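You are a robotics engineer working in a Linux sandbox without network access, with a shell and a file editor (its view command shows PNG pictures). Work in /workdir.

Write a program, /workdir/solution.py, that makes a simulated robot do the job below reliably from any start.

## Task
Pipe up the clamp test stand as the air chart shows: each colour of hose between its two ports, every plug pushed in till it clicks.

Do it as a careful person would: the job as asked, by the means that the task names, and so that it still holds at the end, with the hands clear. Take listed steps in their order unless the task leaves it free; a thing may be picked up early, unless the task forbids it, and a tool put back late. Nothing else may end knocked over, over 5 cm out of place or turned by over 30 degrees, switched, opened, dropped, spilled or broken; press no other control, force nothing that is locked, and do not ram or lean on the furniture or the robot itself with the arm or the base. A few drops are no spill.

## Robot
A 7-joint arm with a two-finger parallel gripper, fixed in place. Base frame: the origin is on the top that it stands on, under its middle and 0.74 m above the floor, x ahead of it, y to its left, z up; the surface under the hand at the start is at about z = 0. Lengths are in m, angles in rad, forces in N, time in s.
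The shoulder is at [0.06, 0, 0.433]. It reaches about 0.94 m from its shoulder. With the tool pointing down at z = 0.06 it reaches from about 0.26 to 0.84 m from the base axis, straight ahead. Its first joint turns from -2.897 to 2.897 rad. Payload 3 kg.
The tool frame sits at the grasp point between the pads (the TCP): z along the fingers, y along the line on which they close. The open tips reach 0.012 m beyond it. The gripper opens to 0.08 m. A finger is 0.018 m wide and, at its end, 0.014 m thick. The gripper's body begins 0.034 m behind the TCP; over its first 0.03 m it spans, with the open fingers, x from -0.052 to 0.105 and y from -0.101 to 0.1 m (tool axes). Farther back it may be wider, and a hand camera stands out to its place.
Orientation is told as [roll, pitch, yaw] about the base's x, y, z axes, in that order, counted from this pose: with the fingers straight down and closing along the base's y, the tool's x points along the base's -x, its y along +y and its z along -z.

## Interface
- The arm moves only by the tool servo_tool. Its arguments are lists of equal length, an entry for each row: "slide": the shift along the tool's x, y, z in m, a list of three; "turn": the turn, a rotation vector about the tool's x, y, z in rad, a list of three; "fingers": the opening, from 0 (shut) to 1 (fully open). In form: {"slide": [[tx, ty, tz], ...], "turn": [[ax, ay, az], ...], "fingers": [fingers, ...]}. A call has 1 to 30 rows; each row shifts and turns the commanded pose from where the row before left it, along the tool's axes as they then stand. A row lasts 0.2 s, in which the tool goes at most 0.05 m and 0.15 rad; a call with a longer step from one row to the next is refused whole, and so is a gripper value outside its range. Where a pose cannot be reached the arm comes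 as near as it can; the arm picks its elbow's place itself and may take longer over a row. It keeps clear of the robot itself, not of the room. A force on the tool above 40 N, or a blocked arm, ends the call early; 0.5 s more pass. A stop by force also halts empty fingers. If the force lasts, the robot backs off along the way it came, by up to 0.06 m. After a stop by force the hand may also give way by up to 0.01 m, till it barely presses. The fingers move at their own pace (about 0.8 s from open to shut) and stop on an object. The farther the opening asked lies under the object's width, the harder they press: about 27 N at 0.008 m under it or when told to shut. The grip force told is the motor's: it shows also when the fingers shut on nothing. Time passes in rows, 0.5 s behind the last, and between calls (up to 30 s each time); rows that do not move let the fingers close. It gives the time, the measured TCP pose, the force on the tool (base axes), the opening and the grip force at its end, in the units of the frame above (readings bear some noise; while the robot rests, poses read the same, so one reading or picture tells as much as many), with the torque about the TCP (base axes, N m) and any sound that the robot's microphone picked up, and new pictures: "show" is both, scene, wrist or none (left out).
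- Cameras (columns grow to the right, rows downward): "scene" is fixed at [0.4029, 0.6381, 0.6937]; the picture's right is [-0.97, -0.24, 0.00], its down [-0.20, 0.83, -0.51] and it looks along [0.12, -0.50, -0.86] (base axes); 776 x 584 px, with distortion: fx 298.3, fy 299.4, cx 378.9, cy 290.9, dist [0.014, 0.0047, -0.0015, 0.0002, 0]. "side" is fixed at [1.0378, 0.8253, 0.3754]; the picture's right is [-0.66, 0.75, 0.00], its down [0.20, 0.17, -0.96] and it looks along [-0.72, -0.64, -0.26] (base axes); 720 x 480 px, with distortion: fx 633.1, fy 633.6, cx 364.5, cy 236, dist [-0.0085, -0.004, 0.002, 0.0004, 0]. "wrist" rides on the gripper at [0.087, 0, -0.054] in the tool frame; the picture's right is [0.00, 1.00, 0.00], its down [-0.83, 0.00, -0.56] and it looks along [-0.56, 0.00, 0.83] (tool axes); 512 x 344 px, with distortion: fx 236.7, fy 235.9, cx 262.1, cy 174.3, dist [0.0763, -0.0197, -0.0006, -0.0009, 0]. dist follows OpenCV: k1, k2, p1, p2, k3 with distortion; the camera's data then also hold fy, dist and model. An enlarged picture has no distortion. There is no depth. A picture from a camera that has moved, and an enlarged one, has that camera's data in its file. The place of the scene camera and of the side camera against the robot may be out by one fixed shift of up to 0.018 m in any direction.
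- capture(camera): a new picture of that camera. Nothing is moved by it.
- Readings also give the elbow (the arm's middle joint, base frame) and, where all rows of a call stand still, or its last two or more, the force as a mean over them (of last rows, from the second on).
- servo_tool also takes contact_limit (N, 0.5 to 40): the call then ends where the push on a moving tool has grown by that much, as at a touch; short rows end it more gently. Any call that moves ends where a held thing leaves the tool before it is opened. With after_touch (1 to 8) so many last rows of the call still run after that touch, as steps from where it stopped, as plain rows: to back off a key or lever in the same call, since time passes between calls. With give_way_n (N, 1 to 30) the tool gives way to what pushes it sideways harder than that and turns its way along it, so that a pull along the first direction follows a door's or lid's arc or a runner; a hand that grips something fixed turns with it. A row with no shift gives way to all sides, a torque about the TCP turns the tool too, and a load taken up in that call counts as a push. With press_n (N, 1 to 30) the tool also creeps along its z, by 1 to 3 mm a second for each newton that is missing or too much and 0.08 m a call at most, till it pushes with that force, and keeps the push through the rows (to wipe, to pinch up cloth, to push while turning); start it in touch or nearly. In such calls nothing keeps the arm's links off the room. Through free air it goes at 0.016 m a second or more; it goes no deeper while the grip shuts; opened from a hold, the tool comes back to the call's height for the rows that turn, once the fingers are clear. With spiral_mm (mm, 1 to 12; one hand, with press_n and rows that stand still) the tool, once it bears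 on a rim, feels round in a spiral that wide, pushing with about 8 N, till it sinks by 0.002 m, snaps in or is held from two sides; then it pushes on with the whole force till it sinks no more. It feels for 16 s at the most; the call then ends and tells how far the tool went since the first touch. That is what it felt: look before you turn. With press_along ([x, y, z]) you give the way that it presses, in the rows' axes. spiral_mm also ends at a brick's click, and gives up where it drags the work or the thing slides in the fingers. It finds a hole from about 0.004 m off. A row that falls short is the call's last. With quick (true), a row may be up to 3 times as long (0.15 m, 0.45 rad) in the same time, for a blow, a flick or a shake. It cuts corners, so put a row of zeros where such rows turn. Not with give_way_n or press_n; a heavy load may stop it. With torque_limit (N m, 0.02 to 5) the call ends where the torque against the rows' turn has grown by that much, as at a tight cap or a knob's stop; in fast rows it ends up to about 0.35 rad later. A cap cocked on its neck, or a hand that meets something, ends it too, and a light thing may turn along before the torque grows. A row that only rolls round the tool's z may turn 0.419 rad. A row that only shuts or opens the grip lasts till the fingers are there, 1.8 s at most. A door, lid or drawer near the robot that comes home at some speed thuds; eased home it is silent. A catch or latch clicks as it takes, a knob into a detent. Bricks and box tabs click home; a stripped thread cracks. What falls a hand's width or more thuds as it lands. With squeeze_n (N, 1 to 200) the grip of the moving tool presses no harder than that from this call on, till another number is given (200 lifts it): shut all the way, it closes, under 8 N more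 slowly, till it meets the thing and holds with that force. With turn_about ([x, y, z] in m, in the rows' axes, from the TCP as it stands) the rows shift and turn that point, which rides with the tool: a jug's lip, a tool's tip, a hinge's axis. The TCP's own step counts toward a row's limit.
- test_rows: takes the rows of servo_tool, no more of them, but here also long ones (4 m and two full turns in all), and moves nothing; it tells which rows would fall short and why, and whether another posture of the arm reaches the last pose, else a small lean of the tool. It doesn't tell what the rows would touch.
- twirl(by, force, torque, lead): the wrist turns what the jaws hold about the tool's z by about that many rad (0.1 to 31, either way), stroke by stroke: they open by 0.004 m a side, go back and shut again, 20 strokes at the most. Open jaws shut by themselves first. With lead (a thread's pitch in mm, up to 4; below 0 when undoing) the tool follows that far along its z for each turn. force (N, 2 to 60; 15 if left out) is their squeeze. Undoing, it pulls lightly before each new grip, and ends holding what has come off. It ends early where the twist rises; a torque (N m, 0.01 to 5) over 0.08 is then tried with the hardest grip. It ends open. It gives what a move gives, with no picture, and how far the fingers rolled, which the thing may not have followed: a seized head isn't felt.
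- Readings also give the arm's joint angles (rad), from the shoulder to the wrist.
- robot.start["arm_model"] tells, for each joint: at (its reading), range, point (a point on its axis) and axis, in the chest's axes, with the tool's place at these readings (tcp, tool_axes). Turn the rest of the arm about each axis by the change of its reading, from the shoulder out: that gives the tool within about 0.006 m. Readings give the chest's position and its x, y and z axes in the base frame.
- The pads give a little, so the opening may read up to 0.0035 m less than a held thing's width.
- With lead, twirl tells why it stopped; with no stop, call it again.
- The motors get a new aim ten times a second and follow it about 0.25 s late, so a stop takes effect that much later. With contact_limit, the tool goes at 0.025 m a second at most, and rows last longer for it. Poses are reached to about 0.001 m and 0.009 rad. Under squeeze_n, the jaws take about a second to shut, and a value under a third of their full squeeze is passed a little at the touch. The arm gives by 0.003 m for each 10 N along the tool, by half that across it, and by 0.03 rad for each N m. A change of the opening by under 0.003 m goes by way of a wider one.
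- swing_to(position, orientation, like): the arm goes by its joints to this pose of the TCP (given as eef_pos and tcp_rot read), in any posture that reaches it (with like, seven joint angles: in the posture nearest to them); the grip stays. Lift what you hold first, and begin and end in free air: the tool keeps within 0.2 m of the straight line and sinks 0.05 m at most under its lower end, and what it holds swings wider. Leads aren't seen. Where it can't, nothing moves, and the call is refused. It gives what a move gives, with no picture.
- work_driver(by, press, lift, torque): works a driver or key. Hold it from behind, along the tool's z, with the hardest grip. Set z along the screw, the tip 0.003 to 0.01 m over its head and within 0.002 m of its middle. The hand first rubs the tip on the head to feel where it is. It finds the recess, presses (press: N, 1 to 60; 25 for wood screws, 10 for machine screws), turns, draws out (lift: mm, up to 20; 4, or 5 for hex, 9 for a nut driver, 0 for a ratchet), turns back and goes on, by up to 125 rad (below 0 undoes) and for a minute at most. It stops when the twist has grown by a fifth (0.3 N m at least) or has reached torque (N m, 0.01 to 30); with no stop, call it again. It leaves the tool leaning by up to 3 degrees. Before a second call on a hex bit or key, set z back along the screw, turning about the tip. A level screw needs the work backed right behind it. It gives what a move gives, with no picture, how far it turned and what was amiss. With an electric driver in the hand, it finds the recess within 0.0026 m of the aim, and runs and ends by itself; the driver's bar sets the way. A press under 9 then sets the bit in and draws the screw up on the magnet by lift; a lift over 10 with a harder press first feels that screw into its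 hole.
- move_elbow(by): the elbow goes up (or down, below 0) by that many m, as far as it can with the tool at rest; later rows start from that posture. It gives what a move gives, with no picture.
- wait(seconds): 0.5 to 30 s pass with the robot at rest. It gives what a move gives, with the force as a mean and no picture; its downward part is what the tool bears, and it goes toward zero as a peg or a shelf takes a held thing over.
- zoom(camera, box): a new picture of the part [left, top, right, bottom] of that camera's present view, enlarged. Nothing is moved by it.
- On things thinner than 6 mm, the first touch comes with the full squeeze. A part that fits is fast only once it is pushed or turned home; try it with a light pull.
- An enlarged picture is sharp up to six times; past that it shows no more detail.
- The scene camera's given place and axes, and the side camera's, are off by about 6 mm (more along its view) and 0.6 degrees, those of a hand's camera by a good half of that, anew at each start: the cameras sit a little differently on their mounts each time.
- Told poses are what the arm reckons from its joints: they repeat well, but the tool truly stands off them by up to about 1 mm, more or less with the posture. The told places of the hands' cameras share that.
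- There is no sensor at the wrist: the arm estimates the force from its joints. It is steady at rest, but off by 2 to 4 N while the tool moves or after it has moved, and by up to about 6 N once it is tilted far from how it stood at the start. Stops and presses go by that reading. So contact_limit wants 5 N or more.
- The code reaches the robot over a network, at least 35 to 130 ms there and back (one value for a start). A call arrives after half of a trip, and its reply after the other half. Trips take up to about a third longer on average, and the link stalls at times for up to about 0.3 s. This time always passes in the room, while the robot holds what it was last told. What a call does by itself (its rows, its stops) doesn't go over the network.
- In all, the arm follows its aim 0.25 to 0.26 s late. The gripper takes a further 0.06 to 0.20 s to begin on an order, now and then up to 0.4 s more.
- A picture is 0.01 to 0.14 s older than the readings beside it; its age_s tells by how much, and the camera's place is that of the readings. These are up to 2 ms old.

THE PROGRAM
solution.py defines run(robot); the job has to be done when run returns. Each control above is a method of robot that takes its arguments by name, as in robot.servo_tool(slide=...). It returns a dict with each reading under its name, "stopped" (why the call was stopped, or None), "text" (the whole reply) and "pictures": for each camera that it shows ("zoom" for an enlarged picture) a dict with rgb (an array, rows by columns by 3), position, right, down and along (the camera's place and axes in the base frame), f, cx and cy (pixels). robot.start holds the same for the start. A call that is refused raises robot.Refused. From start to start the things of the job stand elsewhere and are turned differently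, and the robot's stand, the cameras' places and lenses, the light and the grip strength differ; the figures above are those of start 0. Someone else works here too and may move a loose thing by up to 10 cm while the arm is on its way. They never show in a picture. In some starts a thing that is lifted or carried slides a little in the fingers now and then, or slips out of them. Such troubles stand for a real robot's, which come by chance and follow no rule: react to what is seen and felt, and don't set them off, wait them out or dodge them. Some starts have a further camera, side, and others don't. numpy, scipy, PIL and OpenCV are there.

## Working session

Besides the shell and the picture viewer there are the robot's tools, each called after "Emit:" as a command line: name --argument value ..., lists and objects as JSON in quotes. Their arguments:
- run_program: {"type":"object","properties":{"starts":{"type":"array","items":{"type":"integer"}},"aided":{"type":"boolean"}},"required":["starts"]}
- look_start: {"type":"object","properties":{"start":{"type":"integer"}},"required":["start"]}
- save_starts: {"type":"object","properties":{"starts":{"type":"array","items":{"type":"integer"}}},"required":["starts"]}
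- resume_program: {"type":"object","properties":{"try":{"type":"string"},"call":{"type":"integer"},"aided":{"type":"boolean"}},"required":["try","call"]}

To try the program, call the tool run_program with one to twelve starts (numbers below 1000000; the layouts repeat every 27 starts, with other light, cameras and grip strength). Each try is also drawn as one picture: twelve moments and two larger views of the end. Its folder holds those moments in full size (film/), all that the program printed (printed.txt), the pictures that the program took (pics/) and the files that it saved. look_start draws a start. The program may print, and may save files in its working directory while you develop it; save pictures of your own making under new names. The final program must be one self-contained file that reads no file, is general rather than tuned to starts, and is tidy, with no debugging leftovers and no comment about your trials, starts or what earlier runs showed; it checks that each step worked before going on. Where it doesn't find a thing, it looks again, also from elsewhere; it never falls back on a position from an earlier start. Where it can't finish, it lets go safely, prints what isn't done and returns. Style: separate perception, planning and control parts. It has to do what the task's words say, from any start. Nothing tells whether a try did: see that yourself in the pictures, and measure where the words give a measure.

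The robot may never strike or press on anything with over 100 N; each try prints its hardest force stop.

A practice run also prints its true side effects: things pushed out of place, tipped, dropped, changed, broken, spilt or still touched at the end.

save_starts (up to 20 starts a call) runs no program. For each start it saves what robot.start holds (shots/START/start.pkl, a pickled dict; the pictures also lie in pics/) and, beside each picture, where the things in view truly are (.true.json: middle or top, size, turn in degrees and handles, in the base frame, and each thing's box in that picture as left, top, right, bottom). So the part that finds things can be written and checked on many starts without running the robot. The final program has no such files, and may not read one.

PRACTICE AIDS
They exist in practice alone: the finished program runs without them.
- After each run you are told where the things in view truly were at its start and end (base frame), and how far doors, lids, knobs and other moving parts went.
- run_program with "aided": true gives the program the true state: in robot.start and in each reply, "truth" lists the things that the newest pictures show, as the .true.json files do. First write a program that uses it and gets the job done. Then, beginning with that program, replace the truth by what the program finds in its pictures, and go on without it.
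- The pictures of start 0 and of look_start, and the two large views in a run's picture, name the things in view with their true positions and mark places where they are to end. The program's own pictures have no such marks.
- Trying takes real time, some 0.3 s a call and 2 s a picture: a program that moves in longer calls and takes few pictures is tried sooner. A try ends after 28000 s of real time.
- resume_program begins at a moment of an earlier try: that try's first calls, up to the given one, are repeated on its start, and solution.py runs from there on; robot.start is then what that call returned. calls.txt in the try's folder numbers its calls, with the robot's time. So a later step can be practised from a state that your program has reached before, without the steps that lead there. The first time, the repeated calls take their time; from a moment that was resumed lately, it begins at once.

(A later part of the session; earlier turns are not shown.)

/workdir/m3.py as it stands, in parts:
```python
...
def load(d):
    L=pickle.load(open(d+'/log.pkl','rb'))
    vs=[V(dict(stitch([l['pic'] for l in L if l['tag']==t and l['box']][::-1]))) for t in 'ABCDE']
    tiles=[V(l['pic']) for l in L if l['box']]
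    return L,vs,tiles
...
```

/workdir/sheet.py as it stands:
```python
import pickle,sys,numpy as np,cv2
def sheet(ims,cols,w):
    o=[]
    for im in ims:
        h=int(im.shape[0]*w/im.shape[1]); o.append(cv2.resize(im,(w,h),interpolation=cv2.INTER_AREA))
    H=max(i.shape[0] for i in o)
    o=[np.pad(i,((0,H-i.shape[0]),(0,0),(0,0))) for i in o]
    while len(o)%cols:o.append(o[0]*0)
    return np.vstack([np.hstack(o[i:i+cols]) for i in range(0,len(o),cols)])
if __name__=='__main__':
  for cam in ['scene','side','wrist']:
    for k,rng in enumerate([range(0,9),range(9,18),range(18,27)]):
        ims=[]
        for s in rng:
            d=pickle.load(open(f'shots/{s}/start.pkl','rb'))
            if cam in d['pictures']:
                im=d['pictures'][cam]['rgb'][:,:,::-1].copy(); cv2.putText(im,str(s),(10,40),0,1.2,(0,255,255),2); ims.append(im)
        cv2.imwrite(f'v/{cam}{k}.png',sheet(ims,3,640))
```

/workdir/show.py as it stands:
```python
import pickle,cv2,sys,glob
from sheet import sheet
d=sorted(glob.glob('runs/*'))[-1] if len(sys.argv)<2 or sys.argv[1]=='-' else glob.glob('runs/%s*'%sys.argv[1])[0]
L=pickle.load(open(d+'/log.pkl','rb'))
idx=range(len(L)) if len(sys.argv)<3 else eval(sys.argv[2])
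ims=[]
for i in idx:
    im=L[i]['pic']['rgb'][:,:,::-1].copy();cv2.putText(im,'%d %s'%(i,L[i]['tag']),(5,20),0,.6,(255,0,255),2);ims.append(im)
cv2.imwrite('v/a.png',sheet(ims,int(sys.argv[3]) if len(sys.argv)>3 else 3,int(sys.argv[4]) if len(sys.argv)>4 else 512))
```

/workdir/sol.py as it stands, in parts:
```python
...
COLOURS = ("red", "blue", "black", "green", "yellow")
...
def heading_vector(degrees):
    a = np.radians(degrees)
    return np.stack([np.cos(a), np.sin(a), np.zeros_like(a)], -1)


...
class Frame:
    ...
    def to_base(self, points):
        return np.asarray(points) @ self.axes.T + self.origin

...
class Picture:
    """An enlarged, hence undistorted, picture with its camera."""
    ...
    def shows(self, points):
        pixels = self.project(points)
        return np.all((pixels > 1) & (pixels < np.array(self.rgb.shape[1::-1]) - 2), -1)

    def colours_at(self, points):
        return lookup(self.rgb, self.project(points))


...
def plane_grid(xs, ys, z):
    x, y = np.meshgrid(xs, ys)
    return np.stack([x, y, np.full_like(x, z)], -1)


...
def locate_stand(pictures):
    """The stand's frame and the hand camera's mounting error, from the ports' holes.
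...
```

View /workdir/v/a.png

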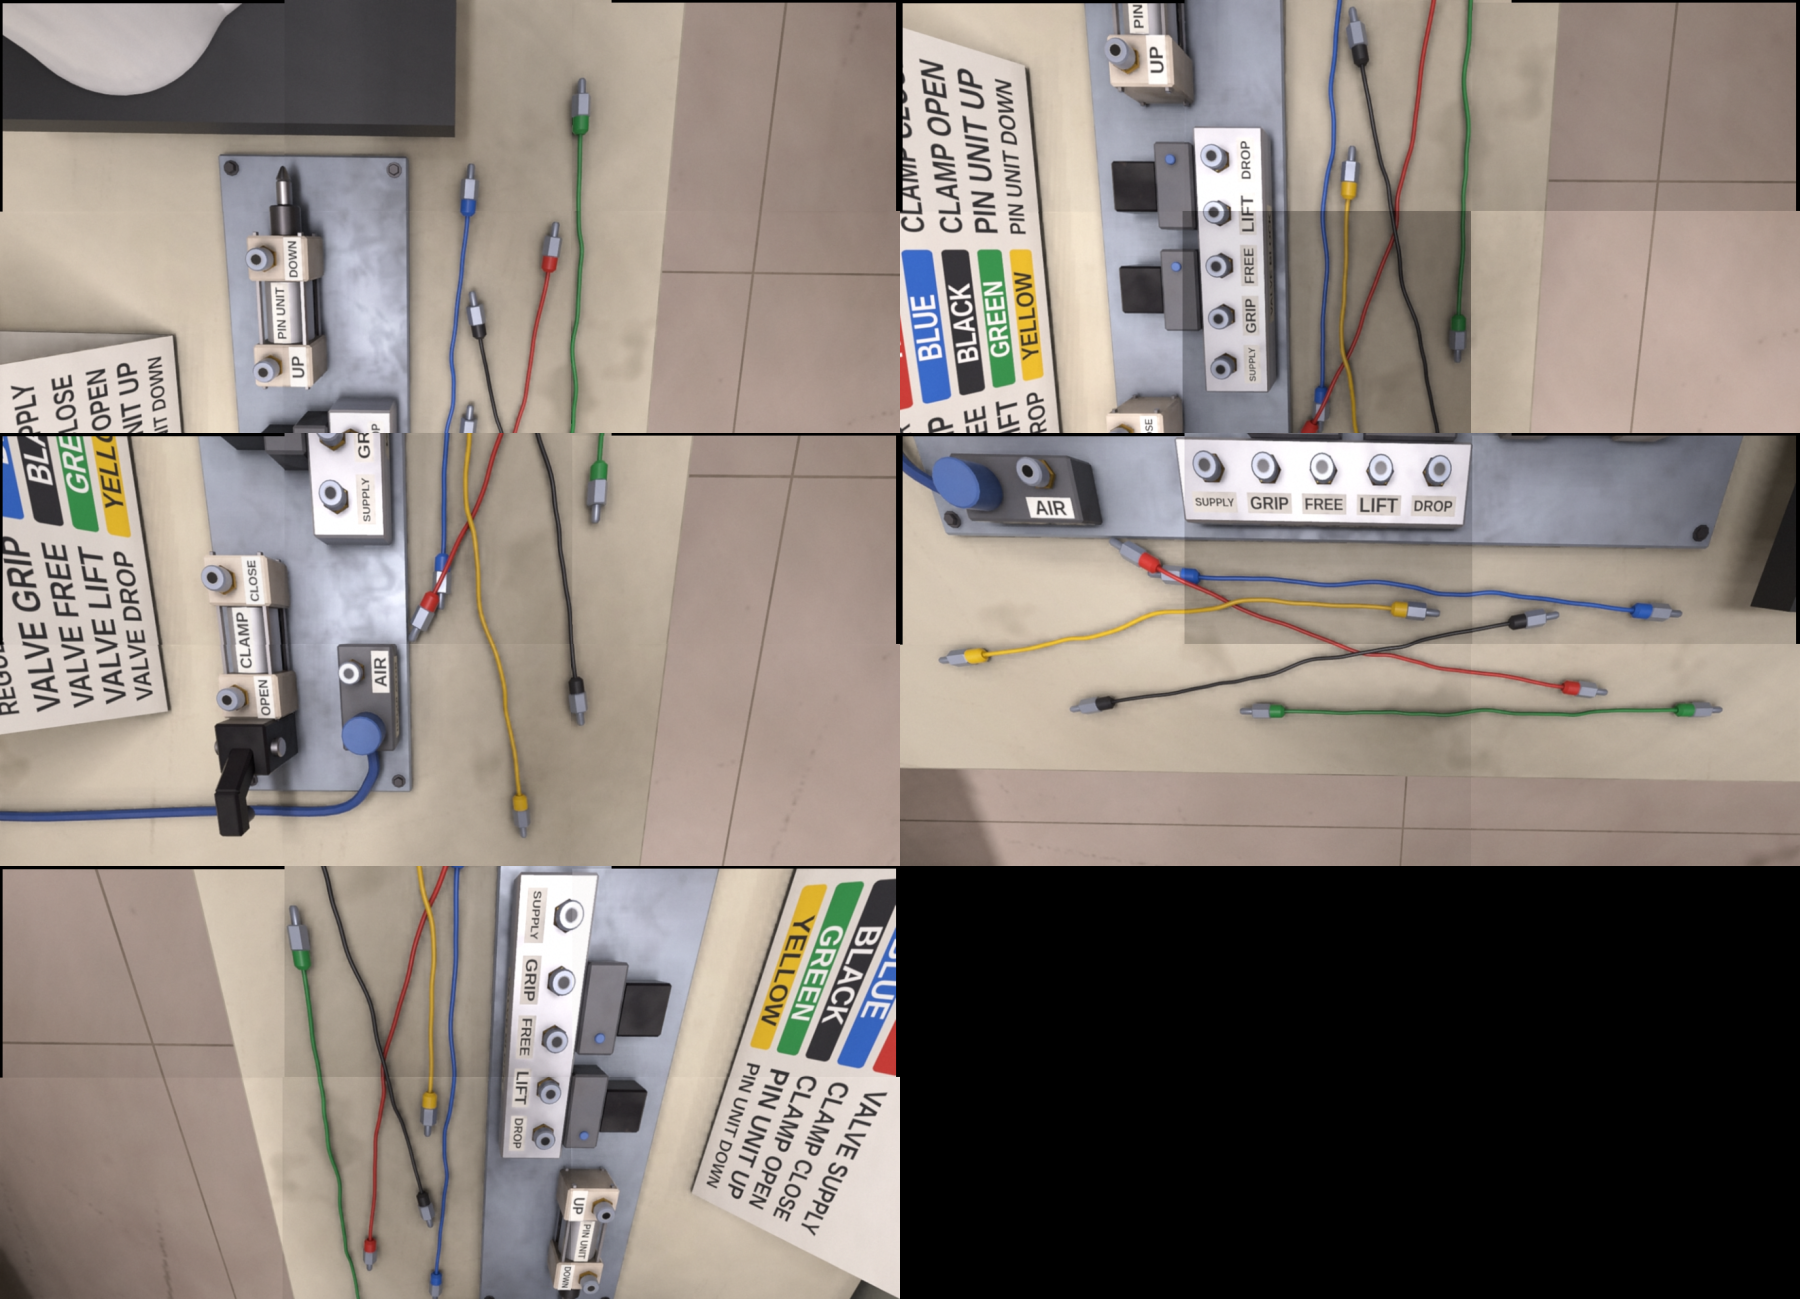

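```bash
cd /workdir && cat > c1.py <<'E'
from sol import *
import pickle
np.set_printoptions(precision=2,suppress=True,linewidth=200)
for s in [0,2,7,11,19,26]:
    L=pickle.load(open(f'runs/006_start{s}/log.pkl','rb'))
    P=[Picture(l['pic']) for l in L if l['box']]
    st,m=locate_stand(P)
    pickle.dump((st,m),open(f'runs/006_start{s}/stand.pkl','wb'))
    def ch(c):
        t=np.log(c+8);return np.stack([t[...,0]-t[...,1],t[...,2]-t[...,1],t.max(-1)],-1)
    g=st.to_base(plane_grid(np.linspace(-.3,.3,60),np.linspace(.06,.27,20),0))
    W=[np.median(ch(p.colours_at(g))[p.shows(g)],0) for p in P if p.shows(g).sum()>30]
    w=np.median(W,0);print(s,'white',w,np.std(W,0))
    T=[t for l in L for t in (l['truth'] or []) if 'plug' in t['name']]
    for c in COLOURS:
        v=[];h=[]
        for t in {tuple(np.round(t['centre'],2)):t for t in T if t['name'].startswith(c)}.values():
            ax=heading_vector(float(t['yaw']));ax*=np.sign(ax[0])*(1 if t['centre'][0]>.45 else -1)
            for p in P:
                q=np.array(t['centre'])+np.outer([-.015,0],ax)
                if p.shows(q).all(): a=ch(p.colours_at(q[None]))[0]-w;v.append(a[0]);h.append(a[1])
        print('  ',c,np.percentile(v,[5,50,95],axis=0).T.ravel(),'hex',np.percentile(h,[5,50,95],axis=0).T.ravel())
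    g=st.to_base(plane_grid(np.linspace(-.3,-.13,30),np.linspace(-.02,.04,10),0.01))
    print('  plate',np.percentile(np.concatenate([ch(p.colours_at(g))[p.shows(g)] for p in P])-w,[5,50,95],axis=0).T.ravel())
print(T[0])
E
python c1.py
```

```text
0 white [ 0.11 -0.15  5.31] [0.   0.   0.08]
   red [-0.   -0.    0.01 -0.01  0.    0.01 -0.23 -0.08  0.02] hex [-0.09 -0.08 -0.07  0.19  0.2   0.2  -0.26 -0.03  0.06]
   blue [-0.01 -0.    0.01 -0.01  0.01  0.02 -0.26 -0.15 -0.08] hex [-0.09 -0.09 -0.08  0.19  0.2   0.2  -0.27 -0.11  0.09]
   black [-0.18 -0.04  0.01 -0.02  0.09  0.36 -0.72 -0.38  0.01] hex [-0.09 -0.08 -0.07  0.19  0.2   0.2  -0.38 -0.05  0.05]
   green [-0.    0.    0.01 -0.01  0.    0.01 -0.2  -0.09  0.02] hex [-0.09 -0.08 -0.07  0.18  0.19  0.2  -0.36 -0.2   0.04]
   yellow [-0.02 -0.    0.   -0.    0.01  0.02 -0.38 -0.21 -0.04] hex [-0.09 -0.08 -0.08  0.19  0.2   0.2  -0.21 -0.13  0.04]
  plate [-0.09 -0.08 -0.07  0.16  0.17  0.19 -0.61 -0.28 -0.11]
2 white [ 0.12 -0.15  5.32] [0.   0.   0.07]
   red [-0.01  0.01  0.1  -0.3  -0.01 -0.   -0.23 -0.2  -0.09] hex [-0.1  -0.09 -0.08  0.2   0.2   0.2  -0.16 -0.06 -0.01]
   blue [-0.01  0.    0.01 -0.01  0.    0.01 -0.13 -0.06 -0.02] hex [-0.09 -0.09 -0.08  0.2   0.2   0.21 -0.28 -0.09  0.14]
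   black [-0.    0.    0.01 -0.02 -0.    0.   -0.16 -0.12  0.04] hex [-0.09 -0.08 -0.07  0.19  0.2   0.21 -0.24 -0.04  0.06]
   green [-0.01 -0.    0.   -0.01 -0.    0.01 -0.16 -0.07 -0.02] hex [-0.09 -0.08 -0.08  0.19  0.2   0.2  -0.1  -0.03 -0.  ]
   yellow [-0.01  0.    0.01 -0.01  0.    0.01 -0.22 -0.1  -0.03] hex [-0.09 -0.09 -0.09  0.19  0.2   0.2  -0.19 -0.12  0.05]
  plate [-0.09 -0.08 -0.06  0.16  0.17  0.18 -0.47 -0.26 -0.08]
7 white [ 0.08 -0.1   5.24] [0.   0.01 0.07]
   red [-0.    0.    0.01 -0.01  0.01  0.01 -0.2  -0.14  0.03] hex [-0.09 -0.08 -0.08  0.19  0.2   0.2  -0.13  0.    0.1 ]
   blue [-0.01 -0.    0.04 -0.    0.    0.01 -0.25 -0.19 -0.04] hex [-0.09 -0.09 -0.08  0.19  0.21  0.21 -0.12 -0.02  0.12]
   black [-0.01  0.    0.01 -0.02 -0.01  0.   -0.21 -0.11 -0.01] hex [-0.09 -0.08 -0.07  0.18  0.19  0.2  -0.16 -0.04  0.08]
   green [-0.   -0.    0.01 -0.02 -0.01  0.   -0.18 -0.07  0.  ] hex [-0.08 -0.08 -0.07  0.19  0.19  0.2  -0.23 -0.01  0.03]
   yellow [-0.46 -0.24  0.01 -0.01  0.48  0.68 -0.64 -0.4  -0.04] hex [-0.09 -0.08 -0.07  0.18  0.19  0.21 -0.2  -0.07  0.07]
  plate [-0.09 -0.08 -0.07  0.17  0.18  0.19 -0.45 -0.22 -0.  ]
11 white [ 0.07 -0.1   5.19] [0.   0.   0.11]
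   red [-0.06 -0.01 -0.   -0.01  0.01  0.12 -0.75 -0.11 -0.04] hex [-0.09 -0.09  0.02  0.18  0.2   0.2  -0.16  0.04  0.25]
   blue [-0.01  0.    0.01 -0.    0.01  0.02 -0.31 -0.09  0.02] hex [-0.14 -0.07  0.76  0.09  0.18  0.3  -0.26  0.04  0.3 ]
   black [-0.01  0.    0.01 -0.01  0.01  0.02 -0.4  -0.15  0.03] hex [-0.09 -0.09 -0.08  0.19  0.19  0.2  -0.14 -0.07  0.2 ]
   green [-0.01 -0.    0.   -0.01  0.    0.   -0.36 -0.04  0.09] hex [-0.09 -0.09 -0.08  0.18  0.19  0.21 -0.35 -0.02  0.1 ]
   yellow [-0.01  0.    0.01 -0.01  0.01  0.01 -0.2  -0.06  0.12] hex [-0.09 -0.09 -0.08  0.19  0.19  0.2  -0.22  0.08  0.3 ]
  plate [-0.09 -0.08 -0.07  0.17  0.18  0.19 -0.31 -0.09  0.21]
19 white [ 0.1  -0.12  5.3 ] [0.01 0.   0.12]
   red [-0.    0.01  0.01 -0.01  0.    0.02 -0.21 -0.07  0.1 ] hex [-0.1  -0.08  0.16  0.16  0.19  0.2  -0.37  0.13  0.25]
   blue [-0.01 -0.    0.01 -0.02  0.01  0.02 -0.23  0.01  0.2 ] hex [-0.21 -0.1  -0.08  0.14  0.19  0.36 -0.22  0.21  0.26]
   black [-0.01 -0.    0.   -0.01  0.    0.02 -0.24 -0.01  0.15] hex [-0.1  -0.09 -0.08  0.14  0.2   0.2  -0.21 -0.    0.22]
   green [-0.01 -0.01  0.   -0.01 -0.    0.01 -0.2  -0.09  0.1 ] hex [-0.1  -0.09 -0.08  0.19  0.19  0.2  -0.31 -0.05  0.01]
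   yellow [-0.01 -0.    0.   -0.    0.01  0.01 -0.19  0.02  0.12] hex [-0.09 -0.08 -0.08  0.14  0.19  0.2  -0.17  0.02  0.25]
  plate [-0.09 -0.08 -0.07  0.16  0.17  0.18 -0.44 -0.09  0.14]
26 white [ 0.1  -0.13  5.43] [0.01 0.   0.1 ]
   red [-0.08 -0.07  0.   -0.    0.17  0.18 -0.57 -0.24 -0.05] hex [-0.09 -0.08 -0.08  0.15  0.19  0.2  -0.22 -0.15  0.12]
   blue [-0.01  0.01  0.01 -0.    0.01  0.01 -0.22 -0.09  0.01] hex [-0.11 -0.08 -0.08  0.15  0.19  0.25 -0.2  -0.09  0.09]
   black [-0.01 -0.    0.01 -0.02 -0.01  0.   -0.21 -0.11 -0.02] hex [-0.09 -0.08 -0.08  0.18  0.18  0.19 -0.26 -0.05 -0.03]
   green [-0.02 -0.    0.   -0.01 -0.    0.   -0.11 -0.01  0.12] hex [-0.09 -0.08 -0.08  0.18  0.19  0.19 -0.25 -0.11  0.01]
   yellow [-0.01 -0.    0.01 -0.    0.    0.01 -0.27 -0.09 -0.01] hex [-0.09 -0.08 -0.07  0.18  0.19  0.19 -0.4  -0.04  0.05]
  plate [-0.09 -0.08 -0.04  0.15  0.17  0.19 -0.55 -0.29 -0.03]
{'name': 'green air plug', 'centre': [0.704, 0.368, 0.007], 'size': [0.014, 0.016, 0.045], 'yaw': -88.0, 'tilt': 90, 'foot_top_z': [-0.003, 0.017]}
```

```bash
cd /workdir && sed -i "s/float(t\['yaw'\]))/float(t['yaw'])+90)/; s/,'hex',np.percentile(h,\[5,50,95\],axis=0).T.ravel())/)/" c1.py && python c1.py | grep -v plate
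cat > c2.py <<'E'
import pickle,numpy as np
np.set_printoptions(precision=2,suppress=True,linewidth=200)
o=[]
for s in range(40):
    d=pickle.load(open(f'shots/{s}/start.pkl','rb'))
    t=np.log(d['pictures']['wrist']['rgb'][:240,150:350].astype(float)+8)
    o.append(np.median(np.stack([t[...,0]-t[...,1],t[...,2]-t[...,1],t.max(-1)],-1).reshape(-1,3),0))
print(np.array(o).T)
E
python c2.py
```

```text
0 white [ 0.11 -0.15  5.31] [0.   0.   0.08]
   red [ 0.7   0.75  0.89  0.03  0.05  0.08 -0.11  0.04  0.11]
   blue [-0.51 -0.38 -0.3   0.53  0.59  0.7  -0.3  -0.13 -0.05]
   black [-0.05 -0.04 -0.02  0.12  0.13  0.15 -1.22 -0.83 -0.63]
   green [-0.78 -0.66 -0.55 -0.44 -0.37 -0.28 -0.46 -0.33 -0.18]
   yellow [ 0.08  0.12  0.14 -0.87 -0.78 -0.66  0.06  0.15  0.22]
2 white [ 0.12 -0.15  5.32] [0.   0.   0.07]
   red [ 0.73  0.84  0.98  0.    0.05  0.08 -0.09  0.02  0.11]
   blue [-0.51 -0.46 -0.35  0.59  0.65  0.68 -0.21 -0.05 -0.  ]
   black [-0.04 -0.03 -0.01  0.12  0.13  0.14 -1.11 -0.86 -0.73]
   green [-0.69 -0.63 -0.61 -0.39 -0.36 -0.32 -0.41 -0.31 -0.28]
   yellow [ 0.12  0.13  0.15 -1.03 -0.87 -0.77  0.03  0.15  0.2 ]
7 white [ 0.08 -0.1   5.24] [0.   0.01 0.07]
   red [ 0.68  0.73  0.87  0.06  0.08  0.1  -0.06 -0.03  0.18]
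   blue [-0.47 -0.42 -0.36  0.59  0.63  0.67 -0.17 -0.01  0.08]
   black [-0.04 -0.03 -0.03  0.12  0.13  0.14 -1.02 -0.91 -0.82]
   green [-0.74 -0.68 -0.58 -0.42 -0.37 -0.3  -0.49 -0.25 -0.19]
   yellow [ 0.13  0.14  0.15 -1.04 -0.9  -0.77  0.06  0.12  0.19]
11 white [ 0.07 -0.1   5.19] [0.   0.   0.11]
   red [ 0.76  0.96  1.04 -0.01  0.04  0.07 -0.1   0.05  0.2 ]
   blue [-0.63 -0.47 -0.31  0.61  0.67  0.72 -0.27 -0.08  0.1 ]
   black [-0.04 -0.04  0.01  0.11  0.12  0.14 -1.24 -0.87 -0.8 ]
   green [-0.8  -0.59 -0.47 -0.44 -0.3  -0.21 -0.51 -0.25 -0.07]
   yellow [ 0.1   0.13  0.15 -1.01 -0.79 -0.7   0.07  0.14  0.29]
19 white [ 0.1  -0.12  5.3 ] [0.01 0.   0.12]
   red [ 0.71  0.87  1.09 -0.03  0.03  0.06 -0.15  0.06  0.2 ]
   blue [-0.6  -0.4  -0.27  0.5   0.57  0.7  -0.15  0.15  0.24]
   black [-0.05 -0.03 -0.02  0.1   0.13  0.14 -1.39 -0.85 -0.47]
   green [-0.85 -0.72 -0.58 -0.5  -0.42 -0.31 -0.5  -0.4  -0.15]
   yellow [ 0.01  0.03  0.13 -1.07 -0.71 -0.48  0.1   0.25  0.27]
26 white [ 0.1  -0.13  5.43] [0.01 0.   0.1 ]
   red [ 0.61  0.82  1.02 -0.01  0.06  0.08 -0.15  0.03  0.12]
   blue [-0.53 -0.41 -0.31  0.52  0.6   0.68 -0.24 -0.08  0.08]
   black [-0.05 -0.04 -0.03  0.11  0.13  0.14 -1.14 -0.79 -0.62]
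   green [-0.89 -0.67 -0.54 -0.51 -0.36 -0.27 -0.36 -0.28 -0.16]
   yellow [ 0.06  0.11  0.14 -1.03 -0.86 -0.57 -0.02  0.14  0.14]
{'name': 'green air plug', 'centre': [0.704, 0.368, 0.007], 'size': [0.014, 0.016, 0.045], 'yaw': -88.0, 'tilt': 90, 'foot_top_z': [-0.003, 0.017]}
[[ 0.11  0.07  0.12  0.05  0.08  0.07  0.07  0.08  0.08  0.11  0.06  0.07  0.03  0.12  0.12  0.13  0.12  0.08  0.11  0.14  0.08  0.08  0.12  0.09  0.07  0.07  0.09  0.07  0.16  0.06  0.14  0.16
   0.09  0.05  0.12  0.03  0.1   0.11  0.14  0.06]
 [-0.14 -0.08 -0.15 -0.07 -0.1  -0.02 -0.11 -0.1  -0.09 -0.1  -0.05 -0.08 -0.04 -0.09 -0.17 -0.14 -0.12 -0.07 -0.08 -0.1  -0.11 -0.1  -0.14 -0.1  -0.08 -0.06 -0.08 -0.1  -0.18 -0.12 -0.09 -0.17
  -0.07 -0.02 -0.03  0.01 -0.11 -0.1  -0.12 -0.01]
 [ 5.17  5.09  5.19  5.    5.07  5.09  5.19  5.14  5.1   5.13  5.    5.18  4.96  5.12  5.19  5.19  5.19  5.09  5.28  5.03  5.26  5.31  5.14  5.19  5.13  5.08  5.16  5.09  5.24  5.16  5.2   5.3
   5.15  5.08  5.16  5.09  5.18  5.15  5.06  5.12]]
```

```bash
cd /workdir && cat k1.py; cut -c1-200 runs/005_start0/calls.txt | head -60; python - <<'E'
import pickle,numpy as np
for s in range(0,40,3):
    d=pickle.load(open(f'shots/{s}/start.pkl','rb'));print(s,d['chest position'],d['eef_pos'],d['tcp_rot'],d['joint angles'])
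print(d['arm_model'])
E
tail -30 runs/005_start0/printed.txt | cut -c1-260
```

```text
from base import *
np.set_printoptions(precision=2,suppress=True,linewidth=200)
st=pickle.load(open('shots/0/start.pkl','rb'));K=Kin(st)
L=pickle.load(open('runs/003_start0/log.pkl','rb'))
for l in L[::4]:
    x,Q,_,_=K.fk(np.array(l['read']['joint angles']));p,R=pose_of(l['read']);print((x-p)*1000,Rot.from_matrix(Q@R.T).as_rotvec()*1000)
print(hand(0,45))
def best(p,R):
    out=[]
    for q7 in [-3,-1,1.5]:
        q,e=K.ik(np.array(p),R,[0.5,0.5,0,2,0,1,q7],100,0.5)
        if e<1e-3: out.append((np.minimum(q-K.lo,K.hi-q).min(),q))
    return max(out,key=lambda x:x[0]) if out else (-1,None)
for n,p in dict(air=[.643,.134,.07],free=[.43,.128,.07],down=[.188,.067,.08]).items():
    for phi in [0,30,45,60,75,90,105,120,150,180]:
        m,q=best(p,hand(phi,-45));print(n,phi,round(m,2),q)
for p,ph in [([.86,.18,.015],0),([.83,.39,.015],0),([.48,.3,.015],0),([.3,.25,.015],0),([.06,.25,.015],180),([.4,.3,.015],180),([.6,.3,.015],180)]:
    m,q=best(p,hand(ph,45));print(p,ph,round(m,2),q)
1 2.3 s servo_tool
2 3.3 s servo_tool
3 4.3 s servo_tool
4 5.3 s servo_tool
5 6.1 s servo_tool
6 6.9 s servo_tool
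7 7.8 s servo_tool
8 7.9 s capture
9 8.0 s zoom
10 10.0 s servo_tool
11 10.1 s capture
12 10.2 s zoom
13 10.3 s zoom
14 11.5 s servo_tool
15 11.6 s capture
16 11.7 s zoom
17 13.7 s servo_tool
18 13.8 s capture
19 13.8 s zoom
20 13.9 s zoom
21 16.2 s servo_tool
22 19.2 s swing_to
23 19.2 s zoom
24 20.9 s servo_tool
25 21.6 s servo_tool
26 21.7 s zoom
27 21.8 s zoom
28 21.9 s capture
29 22.7 s servo_tool
30 23.5 s servo_tool
31 24.3 s servo_tool
32 24.4 s capture
33 24.5 s zoom
34 25.3 s servo_tool
35 26.1 s servo_tool
36 26.2 s capture
37 26.2 s zoom
38 27.0 s servo_tool
39 27.8 s servo_tool
40 27.9 s capture
41 28.0 s zoom
42 28.8 s servo_tool
43 29.6 s servo_tool
44 29.7 s capture
45 29.8 s zoom
46 30.6 s servo_tool
47 31.4 s servo_tool
48 31.5 s capture
49 31.6 s zoom
50 32.4 s servo_tool
51 33.2 s servo_tool
52 33.3 s capture
53 33.4 s zoom
54 34.2 s servo_tool
55 35.1 s servo_tool
56 35.2 s capture
57 35.3 s zoom
58 35.4 s capture
59 35.5 s zoom
60 36.3 s servo_tool
0 [0.0, 0.0002, 0.4329] [0.3383, 0.3509, 0.3541] [0.002, 0.0, 0.0] [0.852, -0.194, 0.047, 2.503, 0.012, 0.831, 0.892]
3 [0.0002, 0.0001, 0.4331] [0.4548, -0.0327, 0.2988] [0.0, 0.0, 0.0] [0.016, -0.23, -0.103, 2.714, -0.038, 0.656, -0.054]
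6 [0.0, 0.0, 0.433] [0.277, 0.3943, 0.3391] [0.0, 0.0, -0.002] [1.021, -0.159, 0.047, 2.512, 0.01, 0.787, 1.061]
9 [0.0001, -0.0001, 0.4332] [0.3893, -0.0932, 0.3869] [0.0, 0.0, 0.002] [-0.014, -0.618, -0.262, 2.761, -0.182, 0.99, -0.129]
12 [-0.0001, -0.0002, 0.4331] [0.3499, 0.2875, 0.3859] [0.0, -0.001, 0.0] [0.735, -0.368, 0.045, 2.583, 0.021, 0.925, 0.766]
15 [-0.0001, 0.0001, 0.4329] [0.2477, 0.396, 0.3799] [0.002, 0.0, -0.002] [1.1, -0.264, 0.028, 2.501, 0.01, 0.902, 1.122]
18 [0.0001, -0.0, 0.4332] [0.4792, -0.0762, 0.3394] [0.0, 0.0, -0.002] [0.044, -0.237, -0.227, 2.587, -0.073, 0.787, -0.122]
21 [-0.0001, 0.0001, 0.4329] [0.2974, 0.3834, 0.2871] [0.0, 0.0, 0.002] [0.977, -0.049, 0.04, 2.55, 0.003, 0.641, 1.014]
24 [-0.0001, 0.0, 0.4329] [0.5289, -0.035, 0.3282] [0.0, 0.0, 0.0] [0.382, -0.091, -0.457, 2.457, -0.058, 0.768, -0.031]
27 [-0.0, 0.0001, 0.433] [0.4783, 0.1899, 0.3402] [0.0, 0.002, 0.0] [0.374, -0.134, 0.052, 2.48, 0.01, 0.796, 0.419]
30 [0.0001, -0.0001, 0.4329] [0.2486, 0.4316, 0.3578] [0.0, 0.0, 0.0] [1.096, -0.131, 0.063, 2.424, 0.01, 0.846, 1.15]
33 [-0.0001, 0.0, 0.4331] [0.4785, 0.0705, 0.3685] [0.002, -0.002, 0.002] [0.122, -0.29, 0.045, 2.56, 0.019, 0.869, 0.152]
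36 [-0.0001, 0.0001, 0.4329] [0.1311, 0.356, 0.3819] [0.0, 0.0, 0.0] [1.335, -0.515, 0.038, 2.716, 0.023, 0.941, 1.356]
39 [0.0, 0.0002, 0.433] [0.4357, 0.2133, 0.3469] [0.0, 0.0, 0.0] [0.483, -0.227, 0.033, 2.56, 0.01, 0.808, 0.508]
{'at': [0.48293, -0.22637, 0.03351, 2.5597, 0.011, 0.80809, 0.50807], 'range': [[-2.86234, 2.86234], [-1.72788, 1.72788], [-2.86234, 2.86234], [0.10472, 3.03687], [-2.86234, 2.86234], [-0.57596, 3.12414], [-3.64774, 2.07694]], 'point': [[0.06, 0.0, 0.0], [0.06, 0.0, 0.0], [-0.0028, -0.0329, 0.308], [0.0671, 0.0068, 0.3265], [0.359, 0.1705, 0.1209], [0.359, 0.1705, 0.1209], [0.4358, 0.2134, 0.0139]], 'axis': [[0.0, 0.0, 1.0], [-0.4644, 0.8856, 0.0], [-0.1987, -0.1042, 0.9745], [-0.4931, 0.8699, -0.0075], [0.6316, 0.352, -0.6908], [-0.4865, 0.8737, 0.0005], [-0.0002, 0.0004, -1.0]], 'slides': [False, False, False, False, False, False, False], 'tcp': [0.4358, 0.2134, -0.0861], 'tool_axes': [[-1.0, 0.0, 0.0002], [0.0, 1.0, 0.0004], [-0.0002, 0.0004, -1.0]]}
[0.385, 0.1357, 0.0877] [0.7, 0.6, -0.2] [0.03, -0.1, -0.06] 0.015 None [] []
[0.385, 0.1363, 0.0855] [0.0, -0.1, -0.3] [0.07, -0.15, 0.06] 0.015 None [] []
[0.3841, 0.1349, 0.0838] [-2.1, -1.8, 3.2] [0.13, 0.03, 0.02] 0.015 None [] []
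[([0.388, 0.127, 0.079], -120.0, 1)]
[0.3839, 0.1351, 0.0821] [-2.3, -1.6, 2.8] [-0.04, -0.09, 0.1] 0.015 None [] []
[0.3839, 0.1351, 0.0798] [-2.1, 0.3, 2.9] [-0.07, 0.03, 0.05] 0.015 None [] []
[([0.388, 0.127, 0.075], -120.0, 1)]
[0.3843, 0.1352, 0.0786] [-1.6, -1.5, 3.7] [-0.13, -0.02, 0.05] 0.015 None [] []
[0.3841, 0.1352, 0.0778] [-2.6, 0.0, 7.1] [-0.14, 0.04, 0.05] 0.015 None [] []
[([0.388, 0.127, 0.073], -120.0, 1)]
[0.3838, 0.1352, 0.0767] [-2.3, -2.4, 8.9] [-0.22, -0.08, 0.1] 0.015 None [] []
[0.3839, 0.1351, 0.0741] [-4.4, 0.8, 9.3] [-0.15, -0.02, 0.15] 0.015 None ['heard: snap'] []
[([0.388, 0.127, 0.069], -120.0, 1)]
[0.3839, 0.1352, 0.0725] [-5.9, 1.5, 11.3] [-0.24, -0.07, 0.14] 0.015 None [] []
[0.3837, 0.1351, 0.072] [-3.4, -2.4, 14.8] [-0.27, -0.01, 0.12] 0.015 None [] []
[([0.388, 0.127, 0.068], -120.0, 0)]
[0.3836, 0.1351, 0.0715] [-4.6, -2.3, 18.9] [-0.32, -0.03, 0.12] 0.015 None [] []
[0.3836, 0.135, 0.0713] [-5.7, -1.5, 27.7] [-0.22, 0.03, 0.14] 0.015 None [] []
[([0.388, 0.127, 0.068], -120.0, 0)]
[0.3835, 0.1351, 0.0711] [-5.4, -1.3, 31.7] [-0.21, 0.09, 0.09] 0.015 None [] []
[0.3825, 0.1366, 0.0696] [-0.7, 0.8, -1.0] [-0.11, -0.11, 0.12] 0.015 stopped in row 1: the force on the tool passed its limit at 47 N (the readings are from after the stop); the commanded pose is now the measured one ['stops so far: 1, the hardest at 47 N', '
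[([0.388, 0.127, 0.068], -120.0, 2)]
[0.3825, 0.1366, 0.0696] [-1.3, 3.4, -5.2] [-0.08, -0.13, 0.18] 0.0147 None ['stops so far: 1, the hardest at 47 N'] []
[0.3826, 0.1364, 0.0706] [-0.1, 1.9, -11.2] [-0.05, -0.08, 0.12] 0.0147 None ['stops so far: 1, the hardest at 47 N'] []
[([0.582, 0.378, 0.007], -43.0, 90), ([0.388, 0.127, 0.069], -120.0, 1)]
```

```bash
cd /workdir && python show.py 005 "range(len(L))" 4 450; ls runs/005_start0
```

```text
calls.txt
film
film.png
log.pkl
pics
printed.txt
solution.py
```

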